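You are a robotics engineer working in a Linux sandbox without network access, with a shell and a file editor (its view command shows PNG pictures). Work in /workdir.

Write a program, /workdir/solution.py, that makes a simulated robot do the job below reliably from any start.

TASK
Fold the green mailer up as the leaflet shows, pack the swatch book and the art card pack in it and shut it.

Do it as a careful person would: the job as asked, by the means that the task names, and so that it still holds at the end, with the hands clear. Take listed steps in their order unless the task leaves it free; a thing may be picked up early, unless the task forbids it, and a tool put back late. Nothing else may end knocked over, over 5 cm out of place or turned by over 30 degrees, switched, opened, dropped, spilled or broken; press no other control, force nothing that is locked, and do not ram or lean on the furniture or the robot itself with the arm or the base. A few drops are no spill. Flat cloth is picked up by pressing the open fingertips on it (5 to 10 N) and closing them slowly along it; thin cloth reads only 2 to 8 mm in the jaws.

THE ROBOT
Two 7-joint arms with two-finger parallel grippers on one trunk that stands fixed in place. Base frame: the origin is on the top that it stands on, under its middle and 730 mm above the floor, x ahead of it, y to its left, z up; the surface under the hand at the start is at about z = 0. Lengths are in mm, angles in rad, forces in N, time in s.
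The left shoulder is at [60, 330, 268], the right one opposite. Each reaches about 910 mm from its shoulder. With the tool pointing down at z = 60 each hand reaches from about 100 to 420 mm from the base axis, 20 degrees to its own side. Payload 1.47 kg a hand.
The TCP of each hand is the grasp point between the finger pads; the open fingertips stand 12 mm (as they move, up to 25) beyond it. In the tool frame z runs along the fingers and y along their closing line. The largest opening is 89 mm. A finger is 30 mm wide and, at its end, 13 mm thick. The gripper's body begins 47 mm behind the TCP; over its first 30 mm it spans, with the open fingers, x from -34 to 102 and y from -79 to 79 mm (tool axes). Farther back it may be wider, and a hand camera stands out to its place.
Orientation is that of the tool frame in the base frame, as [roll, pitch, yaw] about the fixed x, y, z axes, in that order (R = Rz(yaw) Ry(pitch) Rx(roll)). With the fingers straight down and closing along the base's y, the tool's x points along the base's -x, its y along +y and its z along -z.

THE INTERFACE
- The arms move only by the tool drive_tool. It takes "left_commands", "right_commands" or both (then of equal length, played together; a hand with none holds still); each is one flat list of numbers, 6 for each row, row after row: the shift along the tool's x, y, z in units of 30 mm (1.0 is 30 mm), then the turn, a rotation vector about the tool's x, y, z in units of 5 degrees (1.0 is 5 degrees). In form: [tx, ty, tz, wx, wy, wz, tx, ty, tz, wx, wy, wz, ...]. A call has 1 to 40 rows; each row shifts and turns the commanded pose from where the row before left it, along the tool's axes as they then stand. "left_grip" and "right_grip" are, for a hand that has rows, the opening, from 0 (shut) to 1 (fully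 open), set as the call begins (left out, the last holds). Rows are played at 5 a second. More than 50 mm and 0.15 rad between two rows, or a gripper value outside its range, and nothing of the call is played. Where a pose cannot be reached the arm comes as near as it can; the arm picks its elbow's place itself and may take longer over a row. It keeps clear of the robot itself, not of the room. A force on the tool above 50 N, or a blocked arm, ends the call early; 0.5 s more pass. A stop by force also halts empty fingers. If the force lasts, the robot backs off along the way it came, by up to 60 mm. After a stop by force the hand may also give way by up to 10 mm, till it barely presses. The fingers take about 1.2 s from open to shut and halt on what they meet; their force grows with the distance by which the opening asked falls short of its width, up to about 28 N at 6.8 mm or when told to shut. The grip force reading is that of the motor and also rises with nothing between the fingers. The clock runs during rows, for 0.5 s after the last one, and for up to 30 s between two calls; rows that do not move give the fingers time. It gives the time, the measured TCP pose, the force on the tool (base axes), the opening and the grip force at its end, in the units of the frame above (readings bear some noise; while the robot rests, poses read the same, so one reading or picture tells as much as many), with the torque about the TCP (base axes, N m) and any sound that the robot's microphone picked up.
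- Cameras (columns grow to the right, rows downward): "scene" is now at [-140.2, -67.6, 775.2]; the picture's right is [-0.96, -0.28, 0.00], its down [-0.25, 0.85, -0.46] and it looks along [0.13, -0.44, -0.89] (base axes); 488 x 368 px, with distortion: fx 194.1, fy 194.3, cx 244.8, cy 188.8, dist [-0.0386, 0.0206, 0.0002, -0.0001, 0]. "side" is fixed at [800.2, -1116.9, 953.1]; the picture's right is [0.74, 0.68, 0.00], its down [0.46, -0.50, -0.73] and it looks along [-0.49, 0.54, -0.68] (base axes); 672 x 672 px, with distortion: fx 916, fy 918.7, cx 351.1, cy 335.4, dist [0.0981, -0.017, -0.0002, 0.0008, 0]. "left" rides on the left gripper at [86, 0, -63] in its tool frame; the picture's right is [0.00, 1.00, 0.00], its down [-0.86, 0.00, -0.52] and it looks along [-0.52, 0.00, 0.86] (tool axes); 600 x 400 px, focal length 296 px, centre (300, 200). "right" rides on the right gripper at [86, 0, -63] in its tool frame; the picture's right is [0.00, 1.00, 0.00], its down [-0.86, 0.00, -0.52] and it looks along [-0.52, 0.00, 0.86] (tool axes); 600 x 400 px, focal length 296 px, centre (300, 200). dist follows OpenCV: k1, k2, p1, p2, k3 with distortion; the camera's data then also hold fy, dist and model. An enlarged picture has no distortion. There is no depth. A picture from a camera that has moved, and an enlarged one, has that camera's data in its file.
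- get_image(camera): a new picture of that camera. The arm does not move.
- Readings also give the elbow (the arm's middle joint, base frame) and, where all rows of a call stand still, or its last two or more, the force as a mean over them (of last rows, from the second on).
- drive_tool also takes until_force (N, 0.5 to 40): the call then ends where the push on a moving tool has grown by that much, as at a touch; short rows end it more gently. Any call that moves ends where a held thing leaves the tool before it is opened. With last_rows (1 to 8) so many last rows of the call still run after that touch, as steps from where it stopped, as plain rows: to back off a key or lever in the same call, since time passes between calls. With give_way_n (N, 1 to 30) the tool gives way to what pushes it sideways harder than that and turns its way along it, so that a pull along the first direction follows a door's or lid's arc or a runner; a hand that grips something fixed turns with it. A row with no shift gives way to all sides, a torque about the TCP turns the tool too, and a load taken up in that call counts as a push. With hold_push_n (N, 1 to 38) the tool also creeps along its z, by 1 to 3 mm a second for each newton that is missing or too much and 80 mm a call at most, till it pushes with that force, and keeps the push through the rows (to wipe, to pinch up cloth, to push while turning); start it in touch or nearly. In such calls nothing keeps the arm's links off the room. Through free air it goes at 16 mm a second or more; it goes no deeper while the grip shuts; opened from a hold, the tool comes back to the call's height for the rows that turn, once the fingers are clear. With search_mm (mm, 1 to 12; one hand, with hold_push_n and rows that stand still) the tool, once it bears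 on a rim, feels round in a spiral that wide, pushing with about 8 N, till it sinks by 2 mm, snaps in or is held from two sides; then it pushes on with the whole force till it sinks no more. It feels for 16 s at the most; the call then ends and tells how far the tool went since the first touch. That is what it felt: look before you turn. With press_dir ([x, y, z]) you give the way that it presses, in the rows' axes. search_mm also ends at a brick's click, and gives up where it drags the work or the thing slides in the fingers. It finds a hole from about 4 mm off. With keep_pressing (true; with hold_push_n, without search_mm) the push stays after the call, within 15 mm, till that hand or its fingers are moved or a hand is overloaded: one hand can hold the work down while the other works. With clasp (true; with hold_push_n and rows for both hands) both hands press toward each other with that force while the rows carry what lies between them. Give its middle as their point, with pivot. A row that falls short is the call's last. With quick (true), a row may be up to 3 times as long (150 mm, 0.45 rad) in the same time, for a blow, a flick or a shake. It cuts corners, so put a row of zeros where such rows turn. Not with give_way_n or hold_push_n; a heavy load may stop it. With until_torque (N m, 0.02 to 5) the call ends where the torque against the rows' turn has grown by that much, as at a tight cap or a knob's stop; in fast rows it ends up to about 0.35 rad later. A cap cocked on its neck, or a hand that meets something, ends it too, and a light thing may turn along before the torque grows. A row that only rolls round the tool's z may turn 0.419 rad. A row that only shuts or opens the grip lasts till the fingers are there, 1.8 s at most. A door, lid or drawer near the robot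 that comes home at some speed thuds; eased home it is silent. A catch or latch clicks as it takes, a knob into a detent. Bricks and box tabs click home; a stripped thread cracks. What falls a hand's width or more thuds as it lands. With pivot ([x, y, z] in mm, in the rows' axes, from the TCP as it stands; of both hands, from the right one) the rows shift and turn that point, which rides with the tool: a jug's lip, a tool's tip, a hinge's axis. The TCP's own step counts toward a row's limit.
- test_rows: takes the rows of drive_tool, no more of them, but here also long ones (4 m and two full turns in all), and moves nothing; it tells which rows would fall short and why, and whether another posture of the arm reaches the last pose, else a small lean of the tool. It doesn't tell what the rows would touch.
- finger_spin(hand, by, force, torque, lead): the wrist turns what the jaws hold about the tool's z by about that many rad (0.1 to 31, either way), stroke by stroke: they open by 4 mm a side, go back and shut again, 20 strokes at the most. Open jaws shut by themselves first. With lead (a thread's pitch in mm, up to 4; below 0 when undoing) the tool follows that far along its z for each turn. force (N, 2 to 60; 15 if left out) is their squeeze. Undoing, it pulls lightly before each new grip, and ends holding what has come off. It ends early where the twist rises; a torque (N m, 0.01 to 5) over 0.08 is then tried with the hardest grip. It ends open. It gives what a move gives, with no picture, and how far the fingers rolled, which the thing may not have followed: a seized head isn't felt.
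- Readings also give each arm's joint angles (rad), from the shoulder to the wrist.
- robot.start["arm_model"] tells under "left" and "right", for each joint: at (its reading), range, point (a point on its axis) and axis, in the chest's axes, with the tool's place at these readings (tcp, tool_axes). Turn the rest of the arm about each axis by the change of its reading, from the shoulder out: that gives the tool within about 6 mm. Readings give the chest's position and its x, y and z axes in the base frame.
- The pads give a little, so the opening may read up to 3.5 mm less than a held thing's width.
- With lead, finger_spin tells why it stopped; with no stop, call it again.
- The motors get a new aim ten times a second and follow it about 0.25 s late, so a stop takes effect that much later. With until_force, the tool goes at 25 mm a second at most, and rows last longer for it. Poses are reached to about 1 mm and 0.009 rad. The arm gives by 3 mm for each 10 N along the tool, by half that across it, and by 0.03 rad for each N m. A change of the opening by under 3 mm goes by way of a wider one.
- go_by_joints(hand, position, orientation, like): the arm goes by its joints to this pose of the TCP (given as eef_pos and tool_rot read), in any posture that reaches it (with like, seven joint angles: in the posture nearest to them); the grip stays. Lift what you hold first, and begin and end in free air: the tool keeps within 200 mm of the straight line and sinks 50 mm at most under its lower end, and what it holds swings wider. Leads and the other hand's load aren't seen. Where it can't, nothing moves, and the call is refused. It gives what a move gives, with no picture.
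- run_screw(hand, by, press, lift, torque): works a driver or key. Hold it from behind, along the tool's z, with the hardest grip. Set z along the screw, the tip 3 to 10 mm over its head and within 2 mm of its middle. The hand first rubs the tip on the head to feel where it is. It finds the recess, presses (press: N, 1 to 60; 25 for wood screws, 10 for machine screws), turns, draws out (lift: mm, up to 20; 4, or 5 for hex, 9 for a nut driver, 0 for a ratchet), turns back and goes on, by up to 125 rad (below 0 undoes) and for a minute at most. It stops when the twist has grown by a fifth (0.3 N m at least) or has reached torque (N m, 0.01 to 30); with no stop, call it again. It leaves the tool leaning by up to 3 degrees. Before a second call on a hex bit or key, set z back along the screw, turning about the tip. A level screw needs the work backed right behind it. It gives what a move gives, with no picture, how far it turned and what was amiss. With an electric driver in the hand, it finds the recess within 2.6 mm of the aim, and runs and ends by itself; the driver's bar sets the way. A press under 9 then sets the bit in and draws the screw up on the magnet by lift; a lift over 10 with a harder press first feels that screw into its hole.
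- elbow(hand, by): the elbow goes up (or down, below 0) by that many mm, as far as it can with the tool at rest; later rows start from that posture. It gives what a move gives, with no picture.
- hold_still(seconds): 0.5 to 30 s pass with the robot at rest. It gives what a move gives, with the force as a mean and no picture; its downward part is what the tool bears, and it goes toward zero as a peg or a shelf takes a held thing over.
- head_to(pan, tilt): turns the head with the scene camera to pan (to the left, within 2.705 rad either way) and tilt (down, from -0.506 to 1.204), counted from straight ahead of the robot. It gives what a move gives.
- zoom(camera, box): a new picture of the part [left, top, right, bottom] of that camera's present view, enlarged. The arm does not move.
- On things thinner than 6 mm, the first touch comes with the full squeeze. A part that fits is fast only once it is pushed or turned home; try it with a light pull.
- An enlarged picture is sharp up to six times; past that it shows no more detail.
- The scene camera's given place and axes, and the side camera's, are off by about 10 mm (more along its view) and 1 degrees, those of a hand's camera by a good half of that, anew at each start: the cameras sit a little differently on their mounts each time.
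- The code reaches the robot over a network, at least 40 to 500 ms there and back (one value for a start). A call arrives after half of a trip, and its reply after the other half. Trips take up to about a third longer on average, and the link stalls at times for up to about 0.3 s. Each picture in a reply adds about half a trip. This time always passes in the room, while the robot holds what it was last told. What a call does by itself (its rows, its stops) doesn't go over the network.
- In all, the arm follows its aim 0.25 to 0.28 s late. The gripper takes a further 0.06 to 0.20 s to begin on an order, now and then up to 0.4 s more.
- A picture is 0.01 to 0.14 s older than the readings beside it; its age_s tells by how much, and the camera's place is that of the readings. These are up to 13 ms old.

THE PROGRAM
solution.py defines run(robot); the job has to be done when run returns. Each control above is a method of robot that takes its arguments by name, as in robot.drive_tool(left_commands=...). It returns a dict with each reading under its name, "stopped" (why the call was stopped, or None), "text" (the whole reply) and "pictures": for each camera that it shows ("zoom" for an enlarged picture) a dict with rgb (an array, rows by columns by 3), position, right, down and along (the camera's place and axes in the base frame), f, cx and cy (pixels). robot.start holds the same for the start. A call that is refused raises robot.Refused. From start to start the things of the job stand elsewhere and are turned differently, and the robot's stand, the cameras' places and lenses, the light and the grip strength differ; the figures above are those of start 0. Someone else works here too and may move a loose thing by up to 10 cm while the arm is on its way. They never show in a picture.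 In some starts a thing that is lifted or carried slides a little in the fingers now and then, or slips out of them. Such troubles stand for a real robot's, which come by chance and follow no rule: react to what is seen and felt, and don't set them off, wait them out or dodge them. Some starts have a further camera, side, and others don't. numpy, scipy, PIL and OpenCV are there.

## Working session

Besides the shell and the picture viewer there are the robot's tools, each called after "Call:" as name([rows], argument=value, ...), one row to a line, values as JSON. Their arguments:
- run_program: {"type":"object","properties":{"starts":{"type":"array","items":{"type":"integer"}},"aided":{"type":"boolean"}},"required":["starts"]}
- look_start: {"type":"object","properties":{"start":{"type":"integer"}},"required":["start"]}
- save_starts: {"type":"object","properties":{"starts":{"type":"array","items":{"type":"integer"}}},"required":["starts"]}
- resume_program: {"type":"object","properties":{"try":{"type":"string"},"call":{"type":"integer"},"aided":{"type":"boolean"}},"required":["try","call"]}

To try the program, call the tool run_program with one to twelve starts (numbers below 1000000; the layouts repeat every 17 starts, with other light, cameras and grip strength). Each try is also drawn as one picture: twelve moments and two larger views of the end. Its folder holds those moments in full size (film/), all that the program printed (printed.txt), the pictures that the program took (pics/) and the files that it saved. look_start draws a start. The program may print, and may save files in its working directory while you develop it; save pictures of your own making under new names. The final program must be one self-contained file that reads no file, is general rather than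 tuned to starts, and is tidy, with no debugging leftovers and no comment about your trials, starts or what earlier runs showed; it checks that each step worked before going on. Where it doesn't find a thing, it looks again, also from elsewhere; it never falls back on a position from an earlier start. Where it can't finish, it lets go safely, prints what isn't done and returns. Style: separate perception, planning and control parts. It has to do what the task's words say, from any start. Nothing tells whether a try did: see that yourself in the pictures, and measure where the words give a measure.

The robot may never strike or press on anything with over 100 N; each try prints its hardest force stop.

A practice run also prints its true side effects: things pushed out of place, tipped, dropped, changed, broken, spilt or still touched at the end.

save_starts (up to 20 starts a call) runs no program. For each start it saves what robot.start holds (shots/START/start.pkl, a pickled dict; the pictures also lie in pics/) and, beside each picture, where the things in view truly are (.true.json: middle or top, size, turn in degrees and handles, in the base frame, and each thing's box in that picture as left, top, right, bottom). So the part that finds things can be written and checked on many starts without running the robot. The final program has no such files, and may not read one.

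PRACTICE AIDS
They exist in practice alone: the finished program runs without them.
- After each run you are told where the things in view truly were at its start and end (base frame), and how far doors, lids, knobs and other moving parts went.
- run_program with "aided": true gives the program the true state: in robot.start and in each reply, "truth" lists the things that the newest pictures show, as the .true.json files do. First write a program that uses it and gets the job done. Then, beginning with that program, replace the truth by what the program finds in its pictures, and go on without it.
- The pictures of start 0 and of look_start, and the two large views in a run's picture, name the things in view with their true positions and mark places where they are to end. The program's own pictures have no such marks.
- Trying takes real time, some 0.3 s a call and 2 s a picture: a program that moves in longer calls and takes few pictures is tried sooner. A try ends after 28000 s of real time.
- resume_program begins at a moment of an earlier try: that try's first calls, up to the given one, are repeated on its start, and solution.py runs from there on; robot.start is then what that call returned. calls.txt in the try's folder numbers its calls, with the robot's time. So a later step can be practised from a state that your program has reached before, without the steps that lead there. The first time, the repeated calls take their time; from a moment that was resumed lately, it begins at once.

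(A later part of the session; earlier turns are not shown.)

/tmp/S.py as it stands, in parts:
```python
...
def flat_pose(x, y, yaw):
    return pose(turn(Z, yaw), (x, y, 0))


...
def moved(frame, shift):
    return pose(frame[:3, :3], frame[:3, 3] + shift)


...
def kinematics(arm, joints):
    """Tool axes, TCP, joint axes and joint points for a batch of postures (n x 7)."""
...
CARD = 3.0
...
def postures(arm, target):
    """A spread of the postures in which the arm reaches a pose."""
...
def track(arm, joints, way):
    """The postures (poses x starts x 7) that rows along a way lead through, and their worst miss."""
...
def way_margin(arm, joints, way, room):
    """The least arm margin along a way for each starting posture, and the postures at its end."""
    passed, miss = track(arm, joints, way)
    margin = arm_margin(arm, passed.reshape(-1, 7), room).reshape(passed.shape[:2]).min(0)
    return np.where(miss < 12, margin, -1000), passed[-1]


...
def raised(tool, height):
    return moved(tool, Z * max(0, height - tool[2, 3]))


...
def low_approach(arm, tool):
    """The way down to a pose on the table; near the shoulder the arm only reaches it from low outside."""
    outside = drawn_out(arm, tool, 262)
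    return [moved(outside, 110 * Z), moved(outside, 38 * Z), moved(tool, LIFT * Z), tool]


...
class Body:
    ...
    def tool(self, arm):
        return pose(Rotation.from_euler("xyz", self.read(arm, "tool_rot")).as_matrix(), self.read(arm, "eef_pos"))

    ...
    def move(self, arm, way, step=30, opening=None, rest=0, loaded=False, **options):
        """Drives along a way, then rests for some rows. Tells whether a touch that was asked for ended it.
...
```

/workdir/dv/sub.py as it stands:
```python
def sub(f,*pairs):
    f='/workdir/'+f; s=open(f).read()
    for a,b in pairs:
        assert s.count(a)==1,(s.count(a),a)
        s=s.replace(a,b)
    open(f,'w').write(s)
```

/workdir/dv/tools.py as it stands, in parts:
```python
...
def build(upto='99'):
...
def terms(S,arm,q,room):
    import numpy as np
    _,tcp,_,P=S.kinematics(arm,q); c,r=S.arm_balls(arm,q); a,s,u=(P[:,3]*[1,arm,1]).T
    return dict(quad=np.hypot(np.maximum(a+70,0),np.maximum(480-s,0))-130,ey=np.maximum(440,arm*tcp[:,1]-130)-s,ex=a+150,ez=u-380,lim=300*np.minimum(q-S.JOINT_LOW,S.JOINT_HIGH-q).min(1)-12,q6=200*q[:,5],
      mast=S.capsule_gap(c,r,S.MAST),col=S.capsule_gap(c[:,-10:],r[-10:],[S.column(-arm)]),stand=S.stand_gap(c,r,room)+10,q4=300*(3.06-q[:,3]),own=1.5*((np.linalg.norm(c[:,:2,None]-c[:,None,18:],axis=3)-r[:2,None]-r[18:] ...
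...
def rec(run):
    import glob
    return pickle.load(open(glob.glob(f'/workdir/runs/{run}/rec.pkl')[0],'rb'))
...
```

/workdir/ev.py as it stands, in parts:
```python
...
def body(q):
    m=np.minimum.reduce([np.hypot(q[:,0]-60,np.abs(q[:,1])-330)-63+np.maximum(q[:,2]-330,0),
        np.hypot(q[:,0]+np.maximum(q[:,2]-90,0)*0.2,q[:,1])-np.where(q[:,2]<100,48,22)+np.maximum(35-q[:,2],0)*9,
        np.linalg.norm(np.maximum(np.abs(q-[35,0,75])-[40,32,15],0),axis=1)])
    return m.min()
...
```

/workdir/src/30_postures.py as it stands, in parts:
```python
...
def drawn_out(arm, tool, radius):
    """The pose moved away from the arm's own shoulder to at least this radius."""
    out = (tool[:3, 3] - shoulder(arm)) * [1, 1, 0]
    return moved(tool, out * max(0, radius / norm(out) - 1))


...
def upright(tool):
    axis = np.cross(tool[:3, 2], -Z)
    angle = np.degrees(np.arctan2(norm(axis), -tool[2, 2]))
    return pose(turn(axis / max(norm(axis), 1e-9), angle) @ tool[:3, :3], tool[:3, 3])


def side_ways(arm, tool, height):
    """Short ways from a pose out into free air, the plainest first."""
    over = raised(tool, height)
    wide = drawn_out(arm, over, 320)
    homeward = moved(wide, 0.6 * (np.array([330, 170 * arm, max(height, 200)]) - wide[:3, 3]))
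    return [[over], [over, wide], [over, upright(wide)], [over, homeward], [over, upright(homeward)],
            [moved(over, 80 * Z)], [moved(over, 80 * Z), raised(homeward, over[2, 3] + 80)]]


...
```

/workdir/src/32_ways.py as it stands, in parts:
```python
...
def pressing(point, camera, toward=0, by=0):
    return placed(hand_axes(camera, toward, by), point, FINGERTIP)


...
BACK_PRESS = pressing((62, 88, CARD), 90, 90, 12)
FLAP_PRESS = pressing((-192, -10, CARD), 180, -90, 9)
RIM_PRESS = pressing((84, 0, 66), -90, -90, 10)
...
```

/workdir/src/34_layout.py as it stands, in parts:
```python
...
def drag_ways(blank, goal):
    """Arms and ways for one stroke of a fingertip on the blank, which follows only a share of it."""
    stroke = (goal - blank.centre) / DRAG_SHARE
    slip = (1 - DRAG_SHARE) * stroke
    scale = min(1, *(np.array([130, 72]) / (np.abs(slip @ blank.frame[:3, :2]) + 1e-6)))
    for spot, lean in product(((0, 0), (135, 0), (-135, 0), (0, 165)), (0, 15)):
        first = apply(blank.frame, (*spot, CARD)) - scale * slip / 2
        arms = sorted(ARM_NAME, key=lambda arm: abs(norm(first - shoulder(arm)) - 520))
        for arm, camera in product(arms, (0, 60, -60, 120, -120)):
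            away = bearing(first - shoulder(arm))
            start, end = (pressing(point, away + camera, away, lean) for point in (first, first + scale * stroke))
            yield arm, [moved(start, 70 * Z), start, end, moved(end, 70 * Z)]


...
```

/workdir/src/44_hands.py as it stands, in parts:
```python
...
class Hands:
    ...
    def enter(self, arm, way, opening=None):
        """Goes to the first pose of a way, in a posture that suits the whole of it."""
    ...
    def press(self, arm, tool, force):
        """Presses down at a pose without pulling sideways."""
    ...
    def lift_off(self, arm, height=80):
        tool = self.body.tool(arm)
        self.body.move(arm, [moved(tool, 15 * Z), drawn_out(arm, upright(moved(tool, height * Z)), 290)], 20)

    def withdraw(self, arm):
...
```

```bash
cd /workdir && cat src/50_steps.py dv/aided.py dv/dry.py dv/tools.py mk lg dv/res.py dv/sub.py
```

```text
# ======================================================================================
# Control: the steps of the job
# ======================================================================================

class Packer:
    """Each step starts from what is seen, ends with the free hands on their perches, and looks at its result."""

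    def __init__(self, robot):
        self.body = Body(robot)
        self.sight = Sight(self.body)
        self.hands = Hands(self.body, self.sight.obstacles)
        self.side, self.blank_goal, self.spoilt = 1, None, []

    @property
    def mailer(self):
        return self.sight.mailer

    def lay(self, strokes, side):
        return laid_out(strokes, self.mailer.frame, side)

    def at(self, tool, side):
        return self.mailer.frame @ mirrored(tool, side)

    def review(self, folds=None, frame=None, drift=6):
        """Perches the free hands and looks, with these folds and this place expected."""
        self.sight.expect(folds or {}, frame)
        for arm in sorted(ARM_NAME, key=lambda arm: arm * self.body.tool(arm)[1, 3]):
            if arm != self.hands.holder:
                self.hands.perch(arm)
        self.sight.observe(drift)
        if self.hands.holder:
            self.hands.learn_hold(self.mailer.frame)

    def recover(self):
        """After trouble: frees both hands and looks at how things stand."""
        body, hands = self.body, self.hands
        for arm in sorted(ARM_NAME, key=lambda arm: arm == hands.holder):
            if ITEM_SIZE[1] - 6 < body.opening(arm) < ITEM_SIZE[1] + 4 and body.read(arm, "finger_force") > 5:
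                with suppress(Trouble):
                    body.touch(arm, (20 - body.tool(arm)[2, 3]) * Z, 4)
            if body.tool(arm)[2, 3] < 280:
                hands.withdraw(arm)
        if self.mailer:
            self.review(drift=40)

    def demand(self, fold, low, high=180):
        if not low <= self.mailer.folds[fold] <= high:
            raise Trouble(f"the {fold} panel stands at {self.mailer.folds[fold]:.0f} degrees")

    # ---- making room -----------------------------------------------------------------

    def survey(self):
        for arm in sorted(ARM_NAME, key=lambda arm: abs(self.body.tool(arm)[1, 3])):
            self.hands.perch(arm)
        self.sight.survey()

    def make_room(self):
        self.blank_goal = blank_station(self.mailer)
        self.side, moves = plan_parking(self.mailer, self.blank_goal, self.sight.items)
        for name, spot in moves:
            self.carry_item(name, [spot, spot @ flat_pose(0, 0, 180)], into_box=False)

    def centre_blank(self):
        goal = self.blank_goal[:3, 3]
        for _ in range(14):
            if norm(goal - self.mailer.centre) < 8:
                return
            arm, way = self.hands.best_way(drag_ways(self.mailer, goal))
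            stroke = (way[2] - way[1])[:3, 3]
            self.hands.enter(arm, way, 0)
            if self.hands.land(arm, way[1]):
                self.body.shift(arm, -2 * Z)
                self.body.shift(arm, stroke, step=12)
            self.hands.lift_off(arm)
            self.review(frame=moved(self.mailer.frame, DRAG_SHARE * stroke), drift=40)
        raise Trouble("the blank does not follow the fingers")

    # ---- the long walls --------------------------------------------------------------

    def raise_front_wall(self):
        hands, body = self.hands, self.body
        _, side, arm = plan_front_lift(self.mailer.frame)
        seat, spot = self.at(at_front_edge(7), side), self.at(BASE_PRESS, side)
        hands.enter(-arm, [moved(spot, 60 * Z), spot], 0)
        hands.enter(arm, [moved(seat, 70 * Z), seat] + whole_way(self.lay(front_lift(), side)), 0)
        hands.land(arm, seat, 2, depth=2)
        level = (body.tool(arm)[2, 3] - seat[2, 3]) * Z
        hands.press(-arm, spot, 32)
        inward = self.mailer.frame[:3, 1]
        for gap in (-3, -6, -9, -12):
            body.move(arm, moved(self.at(at_front_edge(gap), side), level), 3)
            if -body.force(arm) @ inward > 4:
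                break
        else:
            raise Trouble("the finger did not meet the edge of the front wall")
        felt = (body.tool(arm) - self.at(at_front_edge(0), side))[:3, 3] @ inward * inward
        hands.play(arm, laid_out(front_lift(), moved(self.mailer.frame, level + felt), side))
        hands.lift_off(-arm)
        self.review({"front": 76})
        self.demand("front", 62)

    def crease_back_wall(self):
        hands, side = self.hands, self.side
        goal = station(*SWING_STATION, side)
        hands.take_wall(-side, self.mailer, SWING_GRIP, whole_way(laid_out(base_swing(SWING_GRIP), goal, side)))
        hands.carry(goal, 90)
        self.review({"front": 90}, goal)
        spot = self.at(BACK_PRESS, side)
        up, halfway, down = self.lay(base_swing(mirrored(hands.grip, side)), side)
        hands.enter(side, [moved(spot, 60 * Z), spot] + whole_way(self.lay(off_back_wall(), side)), 0)
        hands.press(side, spot, 20)
        hands.play(-side, [up, halfway])
        hands.play(side, self.lay(off_back_wall(), side))
        hands.play(-side, [down])
        hands.leave_wall()
        self.review({"front": 43, "back": 31}, hands.place @ flat_pose(0, 16, 0), drift=10)
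        self.demand("back", 18)

    def stand_walls(self):
        hands, side = self.hands, self.side
        spot = self.at(FLAP_PRESS, side)
        hands.enter(-side, low_approach(-side, spot), 0)
        self.body.move(-side, low_approach(-side, spot)[:3])
        hands.press(-side, spot, 28)
        if self.mailer.folds["back"] < 76:
            easy, hard, out = (self.lay(part, side) for part in back_push(self.mailer.folds))
            hands.enter(side, whole_way(easy + hard + out), 0)
            hands.play(side, easy)
            for tool in whole_way(hard):
                self.body.move(side, tool, 4)
                if self.body.force(side)[2] > 33:
                    break
            hands.play(side, out)
            self.sight.expect({"back": 85})
        hands.work(side, self.lay(front_push(self.mailer.folds["front"]), side))
        self.body.move(-side, low_approach(-side, spot)[2::-1])
        self.review({"front": 76}, drift=10)
        self.demand("back", 73)
        self.demand("front", 66)

    # ---- the sides -------------------------------------------------------------------

    def hold_at(self, place, side, wall=88):
        """Has the hand opposite to a side hold the mailer at a station."""
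        hands, goal = self.hands, station(*place, side)
        if hands.holder == side:
            self.put_down(MAIN_STATION, side)
        if hands.holder is None:
            ahead = [held(frame, angle, mirrored(HOLDING_GRIP, side)) for frame, angle in (
                (goal, wall), (goal, 80), (station(*SIDE_STATION, side), 88), (station(*MAIN_STATION, side), 88))]
            hands.take_wall(-side, self.mailer, HOLDING_GRIP, ahead)
        hands.carry(goal, wall)
        self.review({"front": wall}, goal)

    def put_down(self, place, side):
        goal = station(*place, side)
        self.hands.carry(goal, 87)
        self.hands.leave_wall()
        self.review({"front": 84}, goal)

    def is_locked(self, side):
        return self.mailer.folds[sided("outer", side)] > 75

    def fold_ears(self, side):
        hands, first = self.hands, not self.is_locked(-side)
        back_ear, front_ear = sided("back ear", side), sided("front ear", side)
        self.hold_at(EAR_STATION, side, 104 if first else 86)
        wall = 80 if first else 84
        back, front = self.lay(back_ear_push(), side), self.lay(front_ear_push(wall), side)
        hands.enter(side, whole_way(back + front), 0)
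        hands.play(side, back)
        hands.carry(hands.place, wall)
        hands.play(side, front)
        hands.carry(hands.place, 88)
        self.review({"front": 88, back_ear: 89, front_ear: 89})
        self.demand(back_ear, 72)
        self.demand(front_ear, 72)

    def roll_side(self, side):
        hands = self.hands
        self.hold_at(SIDE_STATION, side)
        beside, under, roll = (self.lay(part, side) for part in side_roll())
        place, rim = hands.place, self.at(RIM_PRESS, side)
        hands.enter(side, whole_way(beside + under + roll) + [rim], 0)
        hands.play(side, beside)
        hands.carry(tipped(place, side, not self.is_locked(-side)))
        hands.play(side, under)
        hands.carry(place)
        clicks = self.body.clicks
        hands.play(side, roll)
        hands.land(side, rim)
        hands.bear_down(side, 28, 5)
        self.body.move(side, moved(rim, 60 * Z))
        self.review({sided(name, side): 90 for name in ("outer", "top", "inner")})
        self.demand(sided("outer", side), 78)
        if self.body.clicks < clicks + 2:
            raise Trouble("the tabs did not click into their slots")

    # ---- the things ------------------------------------------------------------------

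    def pick_up(self, name, grasp, later):
        """Looks at the thing again on the way down, and closes the fingers on it."""
        body, sight, arm = self.body, self.sight, grasp.arm
        self.hands.enter(arm, low_approach(arm, grasp.pick(sight.items[name])) + later, PICK_OPENING)
        for stage in (slice(1, 3), slice(2, 4)):
            sight.look_at_item(name, arm)
            body.move(arm, low_approach(arm, grasp.pick(sight.items[name]))[stage], opening=PICK_OPENING)
        body.grip(arm, 0)
        if abs(body.opening(arm) - ITEM_SIZE[1]) > 6:
            raise Trouble(f"the fingers did not close on the {name}")

    def set_down(self, arm, tool, play):
        """Lowers the held thing till it stands, and opens the fingers by `play`."""
        self.body.move(arm, [raised(tool, self.body.aim[arm][2, 3]), moved(tool, 8 * Z)], 12, loaded=True)
        self.body.touch(arm, -12 * Z, 4)
        self.body.grip(arm, ITEM_SIZE[1] + play)

    def carry_item(self, name, goals, into_box):
        body, sight = self.body, self.sight
        grasp, goal = plan_carrying(sight.items[name], goals, into_box, sight.obstacles(name), self.hands.room, self.spoilt)
        arm, put = grasp.arm, goal @ grasp.holding()
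        self.spoilt.append(grasp)
        self.pick_up(name, grasp, carrying_way(grasp.pick(sight.items[name]), put, into_box) + [put])
        try:
            body.move(arm, carrying_way(body.aim[arm], put, into_box), 20, loaded=True)
            put = goal @ sight.look_at_held(name, arm, grasp.holding())
            self.set_down(arm, put, 5 if into_box else 14)
        finally:
            under = body.tool(arm) @ inv(grasp.holding())
            sight.items[name] = flat_pose(*under[:2, 3], bearing(under[:3, 0]))
        body.move(arm, [moved(put, 14 * Z), moved(put, 100 * Z)] if into_box else low_approach(arm, put)[2::-1])
        sight.look_at_item(name, arm)
        self.hands.perch(arm)
        self.spoilt.clear()

    def pack(self, name, side):
        if self.hands.holder:
            self.put_down(MAIN_STATION, side)
        self.carry_item(name, [place_in_box(self.mailer.frame, side)], into_box=True)
        self.sight.packed[name] = inv(self.mailer.frame) @ self.sight.items.pop(name)
        self.review()

    # ---- the lid ---------------------------------------------------------------------

    def fold_tuck(self, side):
        self.hold_at(LID_STATION, side, 87)
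        self.hands.work(side, self.lay(tuck_roll(self.mailer.folds), side))
        self.review({"tuck": 63})
        self.demand("tuck", 50)

    def fold_wing(self, side):
        self.hold_at(LID_STATION, side, 87)
        self.hands.work(side, self.lay(wing_fold(self.mailer.folds, 18), side))
        self.review({sided("wing", side): 91})
        self.demand(sided("wing", side), 84)

    def shut_lid(self, side):
        if self.hands.holder:
            self.put_down(SHUT_STATION, side)
        self.hands.work(side, self.lay(lid_shutting(self.mailer.folds), side))
        self.review({"back": 90, "lid": 82, "tuck": 90}, drift=15)
        self.demand("lid", 74)

    def press_lid(self, side):
        spot = self.at(LID_PRESS, side)
        self.hands.enter(side, [moved(spot, 60 * Z), spot], 0)
        self.body.move(side, moved(spot, 30 * Z))
        self.body.touch(side, -40 * Z, 5)
        self.hands.bear_down(side, 25, 10)
        self.body.call("hold_still", seconds=5)
        self.body.shift(side, 14 * Z, step=0.7)
        self.hands.lift_off(side, 60)
        self.review({"lid": 88})
        self.demand("lid", 85)

    def steps(self):
        yield "find the mailer and the things", self.survey
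        yield "put the things aside", self.make_room
        yield "bring the blank before the robot", self.centre_blank
        yield "raise the front wall", self.raise_front_wall
        yield "crease the back wall", self.crease_back_wall
        yield "stand the long walls up", self.stand_walls
        side = self.side
        for each in (side, -side):
            yield f"fold the {ARM_NAME[each]} ears in", partial(self.fold_ears, each)
            yield f"roll the {ARM_NAME[each]} side in", partial(self.roll_side, each)
        for name, each in zip(ITEMS, (1, -1)):
            yield f"pack the {name}", partial(self.pack, name, each)
        yield "fold the tuck flap", partial(self.fold_tuck, side)
        for each in (side, -side):
            yield f"fold the {ARM_NAME[each]} wing", partial(self.fold_wing, each)
        yield "shut the lid", partial(self.shut_lid, side)
        yield "press the lid home", partial(self.press_lid, side)


import pickle, time, base64
TN={'front wall':'front','back wall':'back','lid':'lid','tuck flap':'tuck'}
for _a,_n in(('right','left'),('left','right')):
    TN.update({_a+' front ear':'front ear '+_n,_a+' back ear':'back ear '+_n,_a+' lid wing':'wing '+_n,_a+' outer wall':'outer '+_n,_a+' wall top':'top '+_n,_a+' inner wall':'inner '+_n})
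def true_frame(tr):
    m=tr['green mailer']; a0=np.radians(m['yaw']); A=[(0,0)];B=[m['centre'][:2]]
    for n,l in {'front wall':(0,-54),'back wall':(0,54),'left outer wall':(-88.3,0),'right outer wall':(88.3,0)}.items():
        if n in tr: A.append(l);B.append(tr[n]['pivot'][:2])
    for s,n in((-1,'left'),(1,'right')):
        if all(abs(tr.get(n+k,{'now':9})['now'])<3 for k in(' outer wall',' wall top',' inner wall')):
            A+=[(s*186.05,0),(s*156.1,0),(s*149.3,0)];B+=[tr[n+' inner wall']['centre'][:2],tr[n+' inner wall']['pivot'][:2],tr[n+' wall top']['pivot'][:2]]
    A=np.array(A,float);B=np.array(B,float); a,bb=A-A.mean(0),B-B.mean(0); k=2500
    th=np.degrees(np.arctan2((a[:,0]*bb[:,1]-a[:,1]*bb[:,0]).sum()+k*np.sin(a0),(a*bb).sum()+k*np.cos(a0)))
    return flat_pose(*(B.mean(0)-turn(Z,th)[:2,:2]@A.mean(0)),th)
def short(n): return ''.join(w[0] for w in n.split()) if ' ' in n else n[:2]
def show(m): return f"({m.centre[0]:.0f},{m.centre[1]:.0f},{m.yaw:.0f}) "+' '.join(f"{short(n)}{a:.0f}" for n,a in m.folds.items() if abs(a)>2)
< truncated lines 312-320 >
...rep['truth']; t=t['things'] if isinstance(t,dict) else t
                t={x['name'].replace('green mailer ',''):x for x in t}; s.truth.update(t); s.fresh.update(t)
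            if name in('drive_tool','go_by_joints'):
                s.hard=max(s.hard,*(norm(rep[a+'_ft_force']) for a in('left','right')))
                a='left' if 'left_commands' in kw or kw.get('hand')=='left' else 'right'
                s.log.append(f"{s.n} {s.step[:14]} {name[:5]} {a[0]} p{np.round(rep[a+'_eef_pos']).astype(int).tolist()} w{rep[a+'_width']:.0f} F{np.round(rep['left_ft_force']).astype(int).tolist()}{np.round(rep['right_ft_force']).astype(int).tolist()} {(rep['stopped'] or '')[:60]} {' '.join(l for l in rep['text'].splitlines() if l.startswith('heard') or 'short' in l)[:150]}")
            return rep
        return f
def recording(robot):
    R=Rec(robot); p=Packer(R); b=p.body; raw=b.view; R.events=[]
    def view(camera,picture):
        pic=dict(picture); pic['rgb']=cv2.imencode('.png',np.asarray(pic['rgb'],np.uint8))[1]
        R.V.append(dict(camera=camera,picture=pic,reading={k:v for k,v in b.reading.items() if k not in('pictures','text','truth')},call=R.n)); return raw(camera,picture)
    b.view=view
    def event(kind,first,**kw):
        sg=p.sight
        R.events.append(dict(kind=kind,step=R.step,views=list(range(first,len(R.V))),truth=dict(R.truth),fresh=list(R.fresh),holder=p.hands.holder,call=R.n,
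            guess=sg.mailer and (sg.mailer.frame,dict(sg.mailer.folds)),changed=set(sg.changed),items=dict(sg.items),packed=dict(sg.packed),mounts={k:v.copy() for k,v in b.mounts.items()},**kw)); R.fresh={}
    R.event=event
    return R,p
def true_item(t): return flat_pose(*t['centre'][:2],t['yaw'])
def true_mailer(tr): return Mailer(true_frame(tr),{TN[n]:t['now'] for n,t in tr.items() if n in TN})
def aid(R,p):
    sg,b=p.sight,p.body
    def take(fresh):
        tm=true_mailer({n:R.truth[n] for n in fresh if n in R.truth} if 'green mailer' in fresh else R.truth)
        sg.mailer=Mailer(tm.frame,{**(sg.mailer.folds if sg.mailer else dict.fromkeys(FOLDS,0.)),**tm.folds}); sg.changed=set()
    def survey():
        k=len(R.V)
        for pan,y in((0.9,480),(-0.9,-480),(0.0,0)): b.turn_head(pan); b.zoom('scene',np.array([160.,y,0]),330)
        for c in('left','right'): b.look(c)
        for arm in(1,-1):
            if all(n in R.truth for n in ITEMS): break
            p.hands.enter(-arm,[looking_poses((310,-300*arm,340),(150,-570*arm,0))[1]]); b.look(ARM_NAME[-arm]); p.hands.perch(-arm)
        fresh=list(R.fresh); R.event('survey',k); take(fresh); sg.items={n:true_item(R.truth[n]) for n in ITEMS}
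    def observe(drift):
        k=len(R.V); sg.mailer_views(); fresh=list(R.fresh); R.event('observe',k,drift=drift); take(fresh)
    def look_at_item(name,arm):
        k=len(R.V); b.look(ARM_NAME[arm]); fresh=list(R.fresh); R.event('item',k,name=name,arm=arm)
        if name in fresh:
            f=true_item(R.truth[name]); old=sg.items[name]
            sg.items[name]=f if f[:3,0]@old[:3,0]>0 else f@flat_pose(0,0,180)
    def look_at_held(name,arm,holding):
        k=len(R.V); b.look(ARM_NAME[arm]); R.event('held',k,name=name,arm=arm,holding=holding); return holding
    sg.survey,sg.observe,sg.look_at_item,sg.look_at_held=survey,observe,look_at_item,look_at_held
def get_state(p):
    sg,h,b=p.sight,p.hands,p.body
    return dict(m=sg.mailer and (sg.mailer.frame,sg.mailer.folds),items=sg.items,packed=sg.packed,side=p.side,goal=p.blank_goal,h=(h.holder,h.grip,h.place),aim=b.aim,mounts=b.mounts,pan=b.head_pan,
        extra={k:v for k,v in vars(sg).items() if k not in('body','mailer','items','packed') and not callable(v)})
def set_state(p,s):
    sg,h,b=p.sight,p.hands,p.body
    sg.mailer=s['m'] and Mailer(*s['m']); sg.items,sg.packed,p.side,p.blank_goal=s['items'],s['packed'],s['side'],s['goal']; h.holder,h.grip,h.place=s['h']; b.mounts.update(s['mounts']); b.head_pan=s['pan']; vars(sg).update(s['extra'])
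    for a in(1,-1):
        if norm((b.aim[a]-s['aim'][a])[:3,3])<4: b.aim[a]=s['aim'][a]
RESUME=None; TRIES=2; AID=True; STOP='zz'
def run(robot):
    R,p=recording(robot); t0=time.time(); states={}; first=0
    if AID: aid(R,p)
    if RESUME: first,R.n,st=pickle.loads(base64.b64decode(RESUME)); set_state(p,st)
    try:
        for k,(name,f) in enumerate(p.steps()):
            if k<first: continue
            states[k]=pickle.dumps((k,R.n,get_state(p))); R.step=name
            for attempt in range(TRIES):
                R.hard=0; n0=R.n; err=''
                try:
                    if attempt: p.recover()
                    f()
                except Trouble as e: err='TROUBLE '+str(e)[:90]
                R.log.append(f"== {k} @{n0} {name[:22]} F{R.hard:.0f} {show(p.mailer) if p.mailer else ''} {err}")
                if not err: break
                print(k,err); k0=len(R.V)
                for c in('scene','left','right'): p.body.zoom(c,p.mailer.centre+30*Z,220)
                R.event('fail',k0)
                if R.truth: R.log.append('== true '+show(true_mailer(R.truth)))
            if err or name.startswith(STOP): break
        else: print('DONE',show(p.mailer))
    finally:
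        pickle.dump(dict(V=R.V,events=R.events,states=states),open('rec.pkl','wb')); open('log.txt','w').write('\n'.join(R.log)+'\n'); print(f'{time.time()-t0:.0f}s {R.n} calls',{k:round(v) for k,v in R.T.items()})
"""kinematic dry run: python3 dv/dry.py layouts... ; env SET='NAME=val;..'"""
import sys,os; sys.path.insert(0,'/workdir/dv')
from tools import *
import numpy as np
S=build('59'); exec(os.environ.get('SET',''),S.__dict__)
from scipy.spatial.transform import Rotation as Rot
class Dry:
    class Refused(Exception): pass
    def __init__(s,k):
        s.start={a:b for a,b in start(k).items() if a!='pictures'}; s.r=dict(s.start); s.m={}; s.why={}; s.n=0
    def put(s,arm,q):
        n=S.ARM_NAME[arm]; ax,p,_,pts=S.kinematics(arm,q[None]); s.r[n+'_joint angles']=q.tolist(); s.r[n+'_eef_pos']=p[0].tolist(); s.r[n+'_tool_rot']=Rot.from_matrix(ax[0]).as_euler('xyz').tolist()
        b=s.p.body; b.reading=s.r; room=S.Room(*b.balls(-arm),np.zeros((1,3))-500,900,b.opening(arm)); T=S.pose(ax[0],p[0])
        C=S.apply(T,np.vstack([S.block_corners(x) for x in S.hand_blocks(room.opening)])); c,r=S.arm_balls(arm,q[None])
        O=S.apply(S.inv(b.tool(-arm)),C)
        for k,v in dict(leaf=min(S.stand_gap(C[None],np.zeros(len(C)),room)[0],S.stand_gap(c,r,room)[0]),arm=S.arm_margin(arm,q[None],room)[0],mast=S.capsule_gap(C[None],0,S.MAST+[S.column(1),S.column(-1)])[0],
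            other=min(S.block_distance(O,S.hand_blocks(b.opening(-arm))).min(),S.ball_gap(C[None],0,room.other_centres[:-10],room.other_radii[:-10])[0]),wide=465-max(abs(C[:,1]).max(),(abs(c[0,:,1])+r).max())).items():
            if v<s.m.get(k,999):
                s.m[k]=v; s.why[k]=f"{n[0]}{p[0].round().astype(int).tolist()}".replace(' ','')+(min(terms(S,arm,q[None],room).items(),key=lambda t:t[1][0])[0] +str(q.round(1)).replace('  ',' ') if k=='arm' else '')
    def rep(s,stopped=None,text=''): s.n+=1; return {**s.r,'stopped':stopped,'text':text}
    def drive_tool(s,until_force=None,**kw):
        for arm,n in S.ARM_NAME.items():
            if n+'_commands' not in kw: continue
            if n+'_grip' in kw: s.r[n+'_width']=max(kw[n+'_grip']*89,s.inhand)
            P=s.p.body.aim[arm].copy(); q=np.array(s.r[n+'_joint angles']); rows=np.reshape(kw[n+'_commands'],(-1,6))
            if until_force: rows=rows[:len(rows)*6//11+1]
            for r in rows:
                P=P@S.pose(Rot.from_rotvec(np.radians(r[3:]*5)).as_matrix(),r[:3]*30); q,left=S.converge(arm,q[None],P,3); q=q[0]
                if np.abs(r).max()>0: s.put(arm,q)
            f=-s.p.mailer.frame[:3,1]*5 if s.p.mailer else np.zeros(3); s.r[n+'_ft_force']=[f[0],f[1],30]
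        return s.rep('as was asked' if until_force else None,'heard: click, click')
    inhand=3
    def go_by_joints(s,hand,position,orientation,like):
        arm=1 if hand=='left' else -1; q0=np.array(s.r[hand+'_joint angles'])
        for t in np.linspace(0,1,9)[1:]: s.put(arm,q0+t*(np.array(like)-q0))
        return s.rep()
    def hold_still(s,seconds): return s.rep()
def dry(k,only=None):
    R=Dry(k); p=R.p=S.Packer(R); T=truth0(k); sg=p.sight; out=[]
    def survey():
        f=lambda t:S.flat_pose(*t['centre'][:2],t['yaw'])
        sg.mailer=S.Mailer(f(T['green mailer'])); sg.items={n:f(T[n]) for n in S.ITEMS}
    def look(name,arm): R.inhand=3 if R.r[S.ARM_NAME[arm]+'_width']<70 and R.inhand>3 else 52
    sg.survey=survey; sg.observe=lambda drift:None; sg.look_at_item=look; sg.look_at_held=lambda n,a,g:g; p.search=lambda *a:None; p.calibrate=lambda:None
    raw=S.plan_transfer.raw if hasattr(S.plan_transfer,'raw') else S.plan_transfer
    def pt(*a,**kw):
        t=raw(*a,**kw)
        if t.margin<float(os.environ.get('EX',-999)): print(k,R.step,a[0],round(t.margin)); explain(S,*a); sys.stdout.flush()
        R.m['plan']=min(R.m.get('plan',999),t.margin); return t
    pt.raw=raw; S.plan_transfer=pt
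    for name,f in p.steps():
        R.m={}; R.step=name; t=time.time(); err=''
        try: f()
        except S.Trouble as e: err='TROUBLE '+str(e)
        bad=' '.join(f"{a}={b:.0f}{R.why.get(a,'') if WHY else ''}" for a,b in R.m.items() if b<LIM)
        if (bad or err) and not name.startswith('find'): out.append(f"{k:2} {name[:24]:24} {bad} {err}".replace("'",''))
        if err or name.startswith(STOP): break
    return out+[f'{k:2} side {p.side} calls {R.n}']
WHY=os.environ.get('WHY','1')=='1'; LIM=float(os.environ.get('LIM',5)); STOP=os.environ.get('STOP','zz')
if __name__=='__main__':
    from multiprocessing import Pool
    with Pool(os.cpu_count()) as P:
        for o in P.map(dry,[int(a) for a in sys.argv[1:]] or range(17)): print('\n'.join(o))
import sys, glob, pickle, json, time
sys.path.insert(0,'/workdir')
from PIL import Image
def build(upto='99'):
    g={}
    import types
    m=types.ModuleType('S'); sys.modules['S']=m
    src=''.join(open(f).read() for f in sorted(glob.glob('/workdir/src/*.py')) if f.split('/')[-1][:2]<=upto)
    open('/tmp/S.py','w').write(src)
    exec(compile(src,'/tmp/S.py','exec'),m.__dict__)
    import numpy as np; np.set_printoptions(precision=2,suppress=True,linewidth=200)
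    return m
def start(k): return pickle.load(open(f'/workdir/shots/{k}/start.pkl','rb'))
def sheet(ims,cols,w=None,out='/workdir/v/m.png'):
    import numpy as np, cv2
    if w: ims=[cv2.resize(i,(w,int(i.shape[0]*w/i.shape[1])),interpolation=cv2.INTER_AREA if w<i.shape[1] else cv2.INTER_CUBIC) for i in ims]
    ims=[np.dstack([i]*3) if i.ndim==2 else i for i in ims]
    H=max(i.shape[0] for i in ims); W=max(i.shape[1] for i in ims); R=-(-len(ims)//cols)
    S=np.zeros((R*H,cols*W,3),np.uint8)
    for k,i in enumerate(ims): S[k//cols*H:k//cols*H+i.shape[0],k%cols*W:k%cols*W+i.shape[1]]=i
    Image.fromarray(S).save(out)
class Fake:
    def __init__(s,r): s.start=r
def views(S,f):
    out=[]; b=None
    for v in pickle.load(open(f,'rb')):
        b=b or S.Body(Fake(v['reading'])); b.reading=v['reading']; out.append(b.view(v['camera'],v['picture']))
    return out
def draw(S,v,m=None,mask=True):
    import numpy as np, cv2
    im=v.rgb.astype(np.uint8).copy()
    if mask:
        for M,col in(((v.robot_depth<1e4),(255,0,255)),(v.green>S.GREEN,(255,255,0))):
            cv2.drawContours(im,cv2.findContours(M.astype(np.uint8),cv2.RETR_LIST,cv2.CHAIN_APPROX_NONE)[0],-1,col,1)
    if m is not None:
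        for n,F in m.frames().items():
            cv2.polylines(im,[np.round(v.project(S.facing(v,F,S.PANELS[n].outline)[0])*16).astype(np.int32)],True,(255,0,0),1,cv2.LINE_AA,4)
    return im
def truth0(k):
    T={}
    for f in glob.glob(f'/workdir/shots/{k%17}/pics/*.true.json'):
        d=json.load(open(f))
        for t in (d if isinstance(d,list) else d.get('things',d)): T[t['name']]=t
    return T
def surveys(): return sorted(glob.glob('/workdir/runs/06[78]_*/views.pkl'))
def num(f): return int(f.split('_start')[1].split('/')[0])
def terms(S,arm,q,room):
    import numpy as np
    _,tcp,_,P=S.kinematics(arm,q); c,r=S.arm_balls(arm,q); a,s,u=(P[:,3]*[1,arm,1]).T
    return dict(quad=np.hypot(np.maximum(a+70,0),np.maximum(480-s,0))-130,ey=np.maximum(440,arm*tcp[:,1]-130)-s,ex=a+150,ez=u-380,lim=300*np.minimum(q-S.JOINT_LOW,S.JOINT_HIGH-q).min(1)-12,q6=200*q[:,5],
      mast=S.capsule_gap(c,r,S.MAST),col=S.capsule_gap(c[:,-10:],r[-10:],[S.column(-arm)]),stand=S.stand_gap(c,r,room)+10,q4=300*(3.06-q[:,3]),own=1.5*((np.linalg.norm(c[:,:2,None]-c[:,None,18:],axis=3)-r[:2,None]-r[18:]).min((1,2))-44),other=2*S.ball_gap(c[:,:-2],r[:-2],room.other_centres,room.other_radii)-26)
def hterms(S,way,room):
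    import numpy as np
    P=np.array(S.subdivided(way,30,0.2)); c,r=S.hand_balls(P[:,:3,:3],P[:,:3,3],room.opening)
    return {k:round(v.min()) for k,v in dict(mast=S.capsule_gap(c,r,S.MAST+[S.column(1),S.column(-1)]),stand=S.stand_gap(c,r,room),floor=(c[...,2]-r).min(1)-25,things=S.ball_gap(c,r,room.things,0),other=S.ball_gap(c,r,room.other_centres,room.other_radii)).items() if v.min()<30}
def explain(S,arm,joints,tool,way,room,height,barred):
    import numpy as np
    print('  from',tool[:3,3].round(),'to',way[0][:3,3].round(),way[0][:3,2].round(1),'x',way[0][:3,0].round(1))
    for e in S.side_ways(arm,way[0],height)[:3]:
        e=e[::-1]; E=S.postures(arm,e[0])
        if not len(E): print('  no posture'); continue
        m=S.way_margin(arm,E,e+way,room)[0]; k=m.argmax(); Q,miss=S.track(arm,E[k:k+1],e+way); t=terms(S,arm,Q[:,0],room)
        print('  own',round(m[k]),{a:(round(v.min()),int(v.argmin())) for a,v in t.items() if v.min()<30},len(Q),'hand',hterms(S,e,room),'swing',round(S.swing_margin(arm,joints,E[k:k+1],room)[0]))
def rec(run):
    import glob
    return pickle.load(open(glob.glob(f'/workdir/runs/{run}/rec.pkl')[0],'rb'))
def rviews(S,R,idx,mounts=None):
    import cv2
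    out=[]; b=None
    for i in idx:
        v=R['V'][i]; b=b or S.Body(Fake(v['reading'])); b.reading=v['reading']
        if mounts is not None: b.mounts=mounts
        out.append(b.view(v['camera'],{**v['picture'],'rgb':cv2.imdecode(v['picture']['rgb'],1)}))
    return out
cat src/*.py "$@" > solution.py
for d in $(ls -d runs/$1*); do echo $d; grep "^==" $d/log.txt | cut -c4-${2:-200}; done
"""python3 dv/res.py RUN STEP [extra files] -> builds solution.py that resumes at that step; prints call number"""
import sys,pickle,base64,os,glob
d=glob.glob(f'/workdir/runs/{sys.argv[1]}*')[0]; s=pickle.load(open(d+'/rec.pkl','rb'))['states'][int(sys.argv[2])]
open('/tmp/res.py','w').write(f"RESUME={base64.b64encode(s)!r}\n"+os.environ.get('SET','')+'\n')
os.system('cd /workdir; sh mk dv/aided.py /tmp/res.py '+' '.join(sys.argv[3:])); print(d,'call',pickle.loads(s)[1])
def sub(f,*pairs):
    f='/workdir/'+f; s=open(f).read()
    for a,b in pairs:
        assert s.count(a)==1,(s.count(a),a)
        s=s.replace(a,b)
    open(f,'w').write(s)
```

```bash
cd /workdir && export OMP_NUM_THREADS=1 OPENBLAS_NUM_THREADS=1 && sed -i 's/^EAR_STATION = .*/EAR_STATION = (225, 25, 52)/' src/34_layout.py && time LIM=-6 WHY=1 python3 dv/dry.py 6 0 5 15
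```

```text
 6 put the things aside     arm=-9l[260,-290,181]other[ 0.9 0.8 0.5 1.1 -0.1 1.4 1.3] 
 6 bring the blank before t wide=-10l[298,89,197] 
 6 raise the front wall     leaf=-9l[362,57,28] arm=-49r[190,9,100]lim[ 1.3 -0.1 -0.1 2.6 -0.  0.7 -3.2] 
 6 crease the back wall     mast=-8r[187,18,69] 
 6 stand the long walls up  plan=-96 TROUBLE the right arm has no clear way
 6 side -1 calls 70
 0 put the things aside     plan=-11 
 0 bring the blank before t wide=-220r[301,-581,130] 
 0 raise the front wall     plan=-19 leaf=-11r[365,14,30] arm=-27l[240,47,263]quad[ 0.6 -0.5 0.3 2.4 0.2 1.2 -1.9] wide=-25r[339,-23,177] 
 0 crease the back wall     mast=-8l[187,-18,69] 
 0 stand the long walls up  plan=-96 TROUBLE the left arm has no clear way
 0 side 1 calls 97
 5 put the things aside     arm=-39r[331,228,205]other[ 0.8 0.7 0.4 1.2 -0.  1.4 1.2] 
 5 crease the back wall     mast=-8l[187,-18,69] 
 5 stand the long walls up  plan=-96 TROUBLE the left arm has no clear way
 5 side 1 calls 77
15 put the things aside     plan=-16 
15 bring the blank before t wide=-293l[262,640,130] 
15 raise the front wall     leaf=-11l[364,-9,28] arm=-15r[258,-60,275]quad[ 0.7 -0.5 0.1 2.3 0.1 1.3 -2. ] wide=-17r[226,-34,248] 
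15 crease the back wall     mast=-8r[187,18,69] 
15 stand the long walls up  plan=-96 TROUBLE the right arm has no clear way
15 side -1 calls 100
real	1m32.637s
user	2m28.875s
sys	0m12.200s
```

```bash
cd /workdir && export OMP_NUM_THREADS=1 OPENBLAS_NUM_THREADS=1 && time LIM=-6 EX=-20 WHY=1 python3 dv/dry.py 5; sh lg 073; cat runs/073_start5/log.txt | grep "stand the" | head -40
```

```text
5 stand the long walls up 1 -96
  from [359. 188. 381.] to [ -13. -130.  177.] [ 0.  0. -1.] x [-1.  0.  0.]
  own -91 {'mast': (-6, 4), 'other': (-91, 0)} 47 hand {'mast': 25} swing -81
  own -91 {'mast': (-15, 5), 'other': (-91, 0)} 48 hand {'mast': 25} swing -90
  own -91 {'mast': (-15, 5), 'other': (-91, 0)} 48 hand {'mast': 25} swing -90
 5 put the things aside     arm=-39r[331,228,205]other[ 0.8 0.7 0.4 1.2 -0.  1.4 1.2] 
 5 crease the back wall     mast=-8l[187,-18,69] 
 5 stand the long walls up  plan=-96 TROUBLE the left arm has no clear way
 5 side 1 calls 77
runs/073_start0
0 @0 find the mailer and th F2 (239,-383,114)  
1 @16 put the things aside F1 (239,-383,114)  TROUBLE go_by_joints was refused: it found no way there; nothing moved
true (239,-383,114) 
1 @22 put the things aside F1 (239,-383,114)  TROUBLE go_by_joints was refused: it found no way there; nothing moved
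true (239,-383,114) 
runs/073_start15
0 @0 find the mailer and th F2 (228,437,77)  
1 @16 put the things aside F0 (228,437,77)  TROUBLE go_by_joints was refused: it found no way there; nothing moved
true (228,437,77) 
1 @20 put the things aside F0 (228,437,77)  TROUBLE go_by_joints was refused: it found no way there; nothing moved
true (228,437,77) 
runs/073_start5
0 @0 find the mailer and th F1 (178,62,126)  
1 @15 put the things aside F2 (178,62,126)  
2 @49 bring the blank before F8 (213,34,124)  
3 @63 raise the front wall F33 (211,33,123) fr71 
4 @90 crease the back wall F21 (251,-120,90) fr43 ba31 
5 @117 stand the long walls u F29 (248,-120,90) fr72 ba76 ber-8 TROUBLE the back panel stands at 76 degrees
true (255,-120,88) fr72 ber-8 ba76
5 @150 stand the long walls u F30 (248,-120,90) fr77 ba83 ber-10 
6 @184 fold the left ears in F2 (248,-120,90) fr77 ba83 ber-10 TROUBLE the right hand was stopped again and again
true (206,-54,60) fr101 ber-10 bel-10 ba78
6 @197 fold the left ears in F1 (248,-120,90) fr77 ba83 ber-10 TROUBLE the right arm has no clear way
true (203,-52,58) fr77 ber-10 bel-10 ba78
runs/073_start6
0 @0 find the mailer and th F1 (265,-9,92)  
1 @15 put the things aside F2 (265,-9,92)  
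2 @33 bring the blank before F6 (227,-1,94)  
3 @59 raise the front wall F42 (227,-1,94)  TROUBLE stopped in row 2 (right hand): the force on the tool passed its limit at 58 N (the reading
true (227,-0,94) 
3 @73 raise the front wall F37 (225,-0,95) fr70 
4 @107 crease the back wall F19 (252,118,90) fr44 ba30 
5 @135 stand the long walls u F35 (249,118,90) fr71 ba75 li5 bel-8 TROUBLE the back panel stands at 75 degrees
true (253,118,91) fr71 bel-8 ba75 li5
5 @168 stand the long walls u F33 (249,118,90) fr76 ba82 li5 bel-9 
6 @203 fold the right ears in F13 (249,118,90) fr76 ba82 li5 bel-9 TROUBLE the left hand was stopped again and again
true (204,50,119) fr101 ber-9 bel-9 ba75 li4
6 @216 fold the right ears in F1 (249,118,90) fr76 ba82 li5 bel-9 TROUBLE the left arm has no clear way
true (200,48,122) fr76 ber-9 bel-9 ba75 li4
118 stand the long go_by r p[321, -307, 152] w64 F[-1, 0, 0][0, 0, 0]  
119 stand the long drive r p[321, -306, 137] w0 F[0, 0, 0][0, 0, -1]  
120 stand the long drive r p[264, -312, 57] w0 F[0, -1, 0][-1, -1, 0]  
121 stand the long drive r p[264, -312, 39] w0 F[0, 1, 0][0, -1, 0]  
122 stand the long drive r p[264, -312, 28] w0 F[0, 0, -1][0, -1, 2] stopped in row 7 (right hand): the force on the tool changed 
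123 stand the long drive r p[264, -312, 27] w0 F[1, 0, 0][2, -2, 15]  
124 stand the long drive r p[264, -312, 26] w0 F[0, 0, 0][-4, 1, 28]  
125 stand the long go_by l p[-26, -128, 190] w0 F[1, -1, 0][-4, 2, 26]  
126 stand the long drive l p[-27, -129, 175] w0 F[-1, 0, -1][-4, 1, 27]  
127 stand the long drive l p[-27, -128, 96] w0 F[0, 0, 0][-3, 1, 28]  
128 stand the long drive l p[193, -100, 74] w0 F[-2, 1, 1][-4, 1, 28]  
129 stand the long drive l p[222, -121, 60] w0 F[-8, 6, 15][-3, 1, 27]  
130 stand the long drive l p[225, -122, 55] w0 F[-9, 9, 27][-2, 0, 28]  
131 stand the long drive l p[151, -100, 73] w0 F[-1, 0, 0][-4, 2, 27]  
132 stand the long drive l p[250, -101, 272] w0 F[0, 1, 0][-4, 1, 28]  
133 stand the long drive l p[249, -99, 313] w0 F[1, -1, -1][-2, 1, 26]  
134 stand the long go_by l p[374, -99, 130] w0 F[0, 0, 0][-3, 1, 27]  
135 stand the long drive l p[373, -98, 111] w0 F[0, 0, 0][-4, 0, 26]  
136 stand the long drive l p[373, -99, 52] w0 F[-2, 0, 0][-3, 1, 27]  
137 stand the long drive l p[289, -98, 52] w0 F[4, 4, 9][-3, 1, 27]  
138 stand the long drive l p[352, -99, 134] w0 F[0, 0, 0][-3, 0, 27]  
139 stand the long drive r p[319, -308, 138] w0 F[0, 0, 0][0, 0, 0]  
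140 stand the long drive l p[349, -100, 175] w0 F[0, 0, 0][0, 0, 1]  
141 stand the long go_by l p[359, 188, 381] w0 F[0, 0, 0][0, 1, 0]  
142 stand the long drive l p[359, 188, 380] w0 F[-1, 0, 0][0, 0, -1]  
143 stand the long go_by r p[359, -188, 381] w0 F[0, 1, 0][0, 0, 0]  
144 stand the long drive r p[359, -187, 380] w0 F[0, -2, -1][0, 0, 1]  
== 5 @117 stand the long walls u F29 (248,-120,90) fr72 ba76 ber-8 TROUBLE the back panel stands at 76 degrees
154 stand the long go_by r p[321, -306, 152] w0 F[0, 0, -1][0, 0, 1]  
155 stand the long drive r p[320, -307, 138] w0 F[-1, -1, 0][0, 0, 1]  
156 stand the long drive r p[262, -312, 59] w0 F[1, 0, 1][0, 0, 1]  
157 stand the long drive r p[261, -312, 42] w0 F[0, 0, 0][0, 1, 0]  
158 stand the long drive r p[262, -312, 28] w0 F[1, 0, 0][1, 0, 0] stopped in row 6 (right hand): the force on the tool changed 
159 stand the long drive r p[262, -311, 27] w0 F[-1, 1, 1][1, -2, 16]  
160 stand the long drive r p[262, -311, 27] w0 F[0, 0, -1][-5, 1, 28]  
161 stand the long drive l p[360, 188, 502] w0 F[0, 1, 1][-6, 2, 29]  
162 stand the long go_by l p[104, -100, 299] w0 F[0, 0, 0][-6, 1, 28]  
163 stand the long drive l p[104, -100, 284] w0 F[1, 0, 0][-6, 1, 28]  
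164 stand the long drive l p[104, -99, 202] w0 F[0, -1, 0][-5, 2, 29]  
165 stand the long drive l p[192, -100, 75] w0 F[0, 0, 1][-6, 2, 28]  
real	0m33.228s
user	0m31.105s
sys	0m2.012s
```

```bash
cd /workdir && export OMP_NUM_THREADS=1 OPENBLAS_NUM_THREADS=1 && cat > /tmp/a.py <<'E'
import sys; sys.path.insert(0,'/workdir/dv')
from tools import *
import numpy as np
S=build('59')
for x in (251,264):
    F=S.flat_pose(x,-120,90); spot=F@S.FLAP_PRESS; way=S.low_approach(-1,spot)
    way=[S.raised(way[0],130)]+way
    E=S.postures(-1,way[0]); m,end=S.way_margin(-1,E,way,S.BARE_ROOM)
    for k in np.argsort(-m)[:8]:
        Q,_=S.track(-1,E[k:k+1],way); t=terms(S,-1,Q[:,0],S.BARE_ROOM)
        print(x,round(m[k]),end[k].round(2),S.kinematics(-1,end[k:k+1])[3][0,3].round(),{a:round(v.min()) for a,v in t.items() if v.min()<30})
R=rec('073_start5')
E
python3 /tmp/a.py; grep -n "125\|124" runs/073_start5/calls.txt | head -3 | cut -c1-300
```

```text
251 25 [ 2.28  0.63 -1.94  2.98  0.89  0.83  1.04] [  -4. -180.  517.] {'q4': 25}
251 20 [ 2.38  0.53 -2.07  2.99  0.76  0.75  1.13] [   2. -210.  534.] {'q4': 20}
251 14 [ 2.55  0.43 -2.29  3.01  0.58  0.67  1.26] [   8. -247.  549.] {'q4': 14}
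251 9 [-0.29 -0.35  0.47  3.03  0.31  0.61  1.44] [  13. -291.  559.] {'lim': 27, 'q4': 9, 'own': 17}
251 9 [-0.27 -0.35  0.44  3.03  0.29  0.6   1.45] [  13. -294.  560.] {'lim': 26, 'q4': 9, 'own': 18}
251 8 [ 2.9   0.34 -2.74  3.03  0.27  0.6   1.46] [  14. -297.  560.] {'lim': 26, 'stand': 22, 'q4': 8}
251 8 [-0.21 -0.34  0.36  3.03  0.25  0.6   1.48] [  14. -301.  561.] {'lim': 26, 'q4': 8, 'own': 23}
251 7 [-0.11 -0.33  0.24  3.04  0.17  0.59  1.53] [  15. -312.  562.] {'lim': 25, 'q4': 7}
264 37 [ 2.21  0.58 -1.9   2.94  0.86  0.8   1.04] [  13. -183.  522.] {}
264 32 [ 2.31  0.48 -2.03  2.95  0.72  0.72  1.14] [  19. -215.  539.] {}
264 26 [ 2.5   0.37 -2.27  2.97  0.53  0.65  1.28] [  24. -253.  553.] {'q4': 26}
264 21 [-0.32 -0.29  0.47  2.99  0.28  0.59  1.45] [  29. -294.  562.] {'q4': 21}
264 21 [ 2.87  0.29 -2.73  2.99  0.24  0.59  1.48] [  30. -300.  563.] {'stand': 22, 'q4': 21}
264 21 [-0.23 -0.28  0.37  2.99  0.22  0.59  1.49] [  30. -303.  563.] {'q4': 21}
264 20 [-0.13 -0.28  0.25  2.99  0.15  0.58  1.54] [  31. -313.  564.] {'q4': 20}
264 20 [-0.05 -0.27  0.15  2.99  0.1   0.58  1.57] [  31. -321.  564.] {'q4': 20}
54:54 125.1 s drive_tool
124:124 276.4 s drive_tool
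125:125 284.3 s go_by_joints
```

```bash
cd /workdir && export OMP_NUM_THREADS=1 OPENBLAS_NUM_THREADS=1 && cat > /tmp/e.py <<'E'
import sys; sys.path.insert(0,'/workdir/dv')
from sub import sub
sub('src/32_ways.py',("FLAP_PRESS = pressing((-192, -10, CARD), 180, -90, 9)","FLAP_PRESS = pressing((-192, -14, CARD), 180, -90, 19)"))
sub('src/30_postures.py',("def side_ways(arm, tool, height):",'''def lifted_off(arm, tool, height=80):
    """The way up from a press."""
    return [moved(tool, 15 * Z), drawn_out(arm, upright(moved(tool, height * Z)), 290)]


def side_ways(arm, tool, height):'''))
sub('src/44_hands.py',('''        tool = self.body.tool(arm)
        self.body.move(arm, [moved(tool, 15 * Z), drawn_out(arm, upright(moved(tool, height * Z)), 290)], 20)
''','''        self.body.move(arm, lifted_off(arm, self.body.tool(arm), height), 20)
'''))
sub('src/50_steps.py',("hands.enter(-arm, [moved(spot, 60 * Z), spot], 0)","hands.enter(-arm, [moved(spot, 60 * Z), spot] + lifted_off(-arm, spot), 0)"),
("self.hands.enter(side, [moved(spot, 60 * Z), spot], 0)","self.hands.enter(side, [moved(spot, 60 * Z), spot] + lifted_off(side, spot), 0)"))
sub('src/34_layout.py',("start, end, moved(end, 70 * Z)]","start, end] + lifted_off(arm, end)"))
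E
python3 /tmp/e.py; time LIM=-6 EX=-20 WHY=1 python3 dv/dry.py 6 5
```

```text
6 find the mailer and the things -1 -27
  from [ 392. -247.  330.] to [ 359. -188.  381.] [-0.2  0.3 -0.9] x [ 0.6 -0.8 -0.3]
  own 131 {} 2 hand {} swing -31
  own 131 {} 3 hand {} swing -31
  own 97 {} 5 hand {} swing -44
6 raise the front wall -1 -38
  from [ 359. -188.  381.] to [190.  12.  87.] [ 0.2  0.1 -1. ] x [-0.3 -0.9 -0.2]
  own -4 {'ey': (28, 0), 'stand': (-4, 0)} 8 hand {} swing -77
  own -4 {'ey': (28, 0), 'stand': (-4, 0)} 9 hand {} swing -77
  own -41 {'ex': (-41, 2), 'ez': (27, 6), 'mast': (22, 6), 'stand': (30, 3), 'own': (6, 5)} 10 hand {} swing 4
5 stand the long walls up 1 -159
  from [359. 188. 381.] to [ -13. -130.  177.] [ 0.  0. -1.] x [-1.  0.  0.]
  own -155 {'mast': (-6, 4), 'other': (-155, 40)} 47 hand {'mast': 25} swing -121
  own -155 {'mast': (-6, 5), 'other': (-155, 41)} 48 hand {'mast': 25} swing -121
  own -155 {'mast': (-6, 5), 'other': (-155, 41)} 48 hand {'mast': 25} swing -121
 6 put the things aside     arm=-9l[260,-290,181]other[ 0.9 0.8 0.5 1.1 -0.1 1.4 1.3] 
 6 bring the blank before t wide=-10l[298,89,197] 
 6 raise the front wall     plan=-38 TROUBLE the right arm has no clear way
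 6 side -1 calls 25
 5 put the things aside     arm=-39r[331,228,205]other[ 0.8 0.7 0.4 1.2 -0.  1.4 1.2] 
 5 raise the front wall     wide=-16l[292,57,225] 
 5 crease the back wall     mast=-8l[187,-18,69] 
 5 stand the long walls up  plan=-159 TROUBLE the left arm has no clear way
 5 side 1 calls 80
real	0m36.555s
user	0m50.155s
sys	0m3.838s
```

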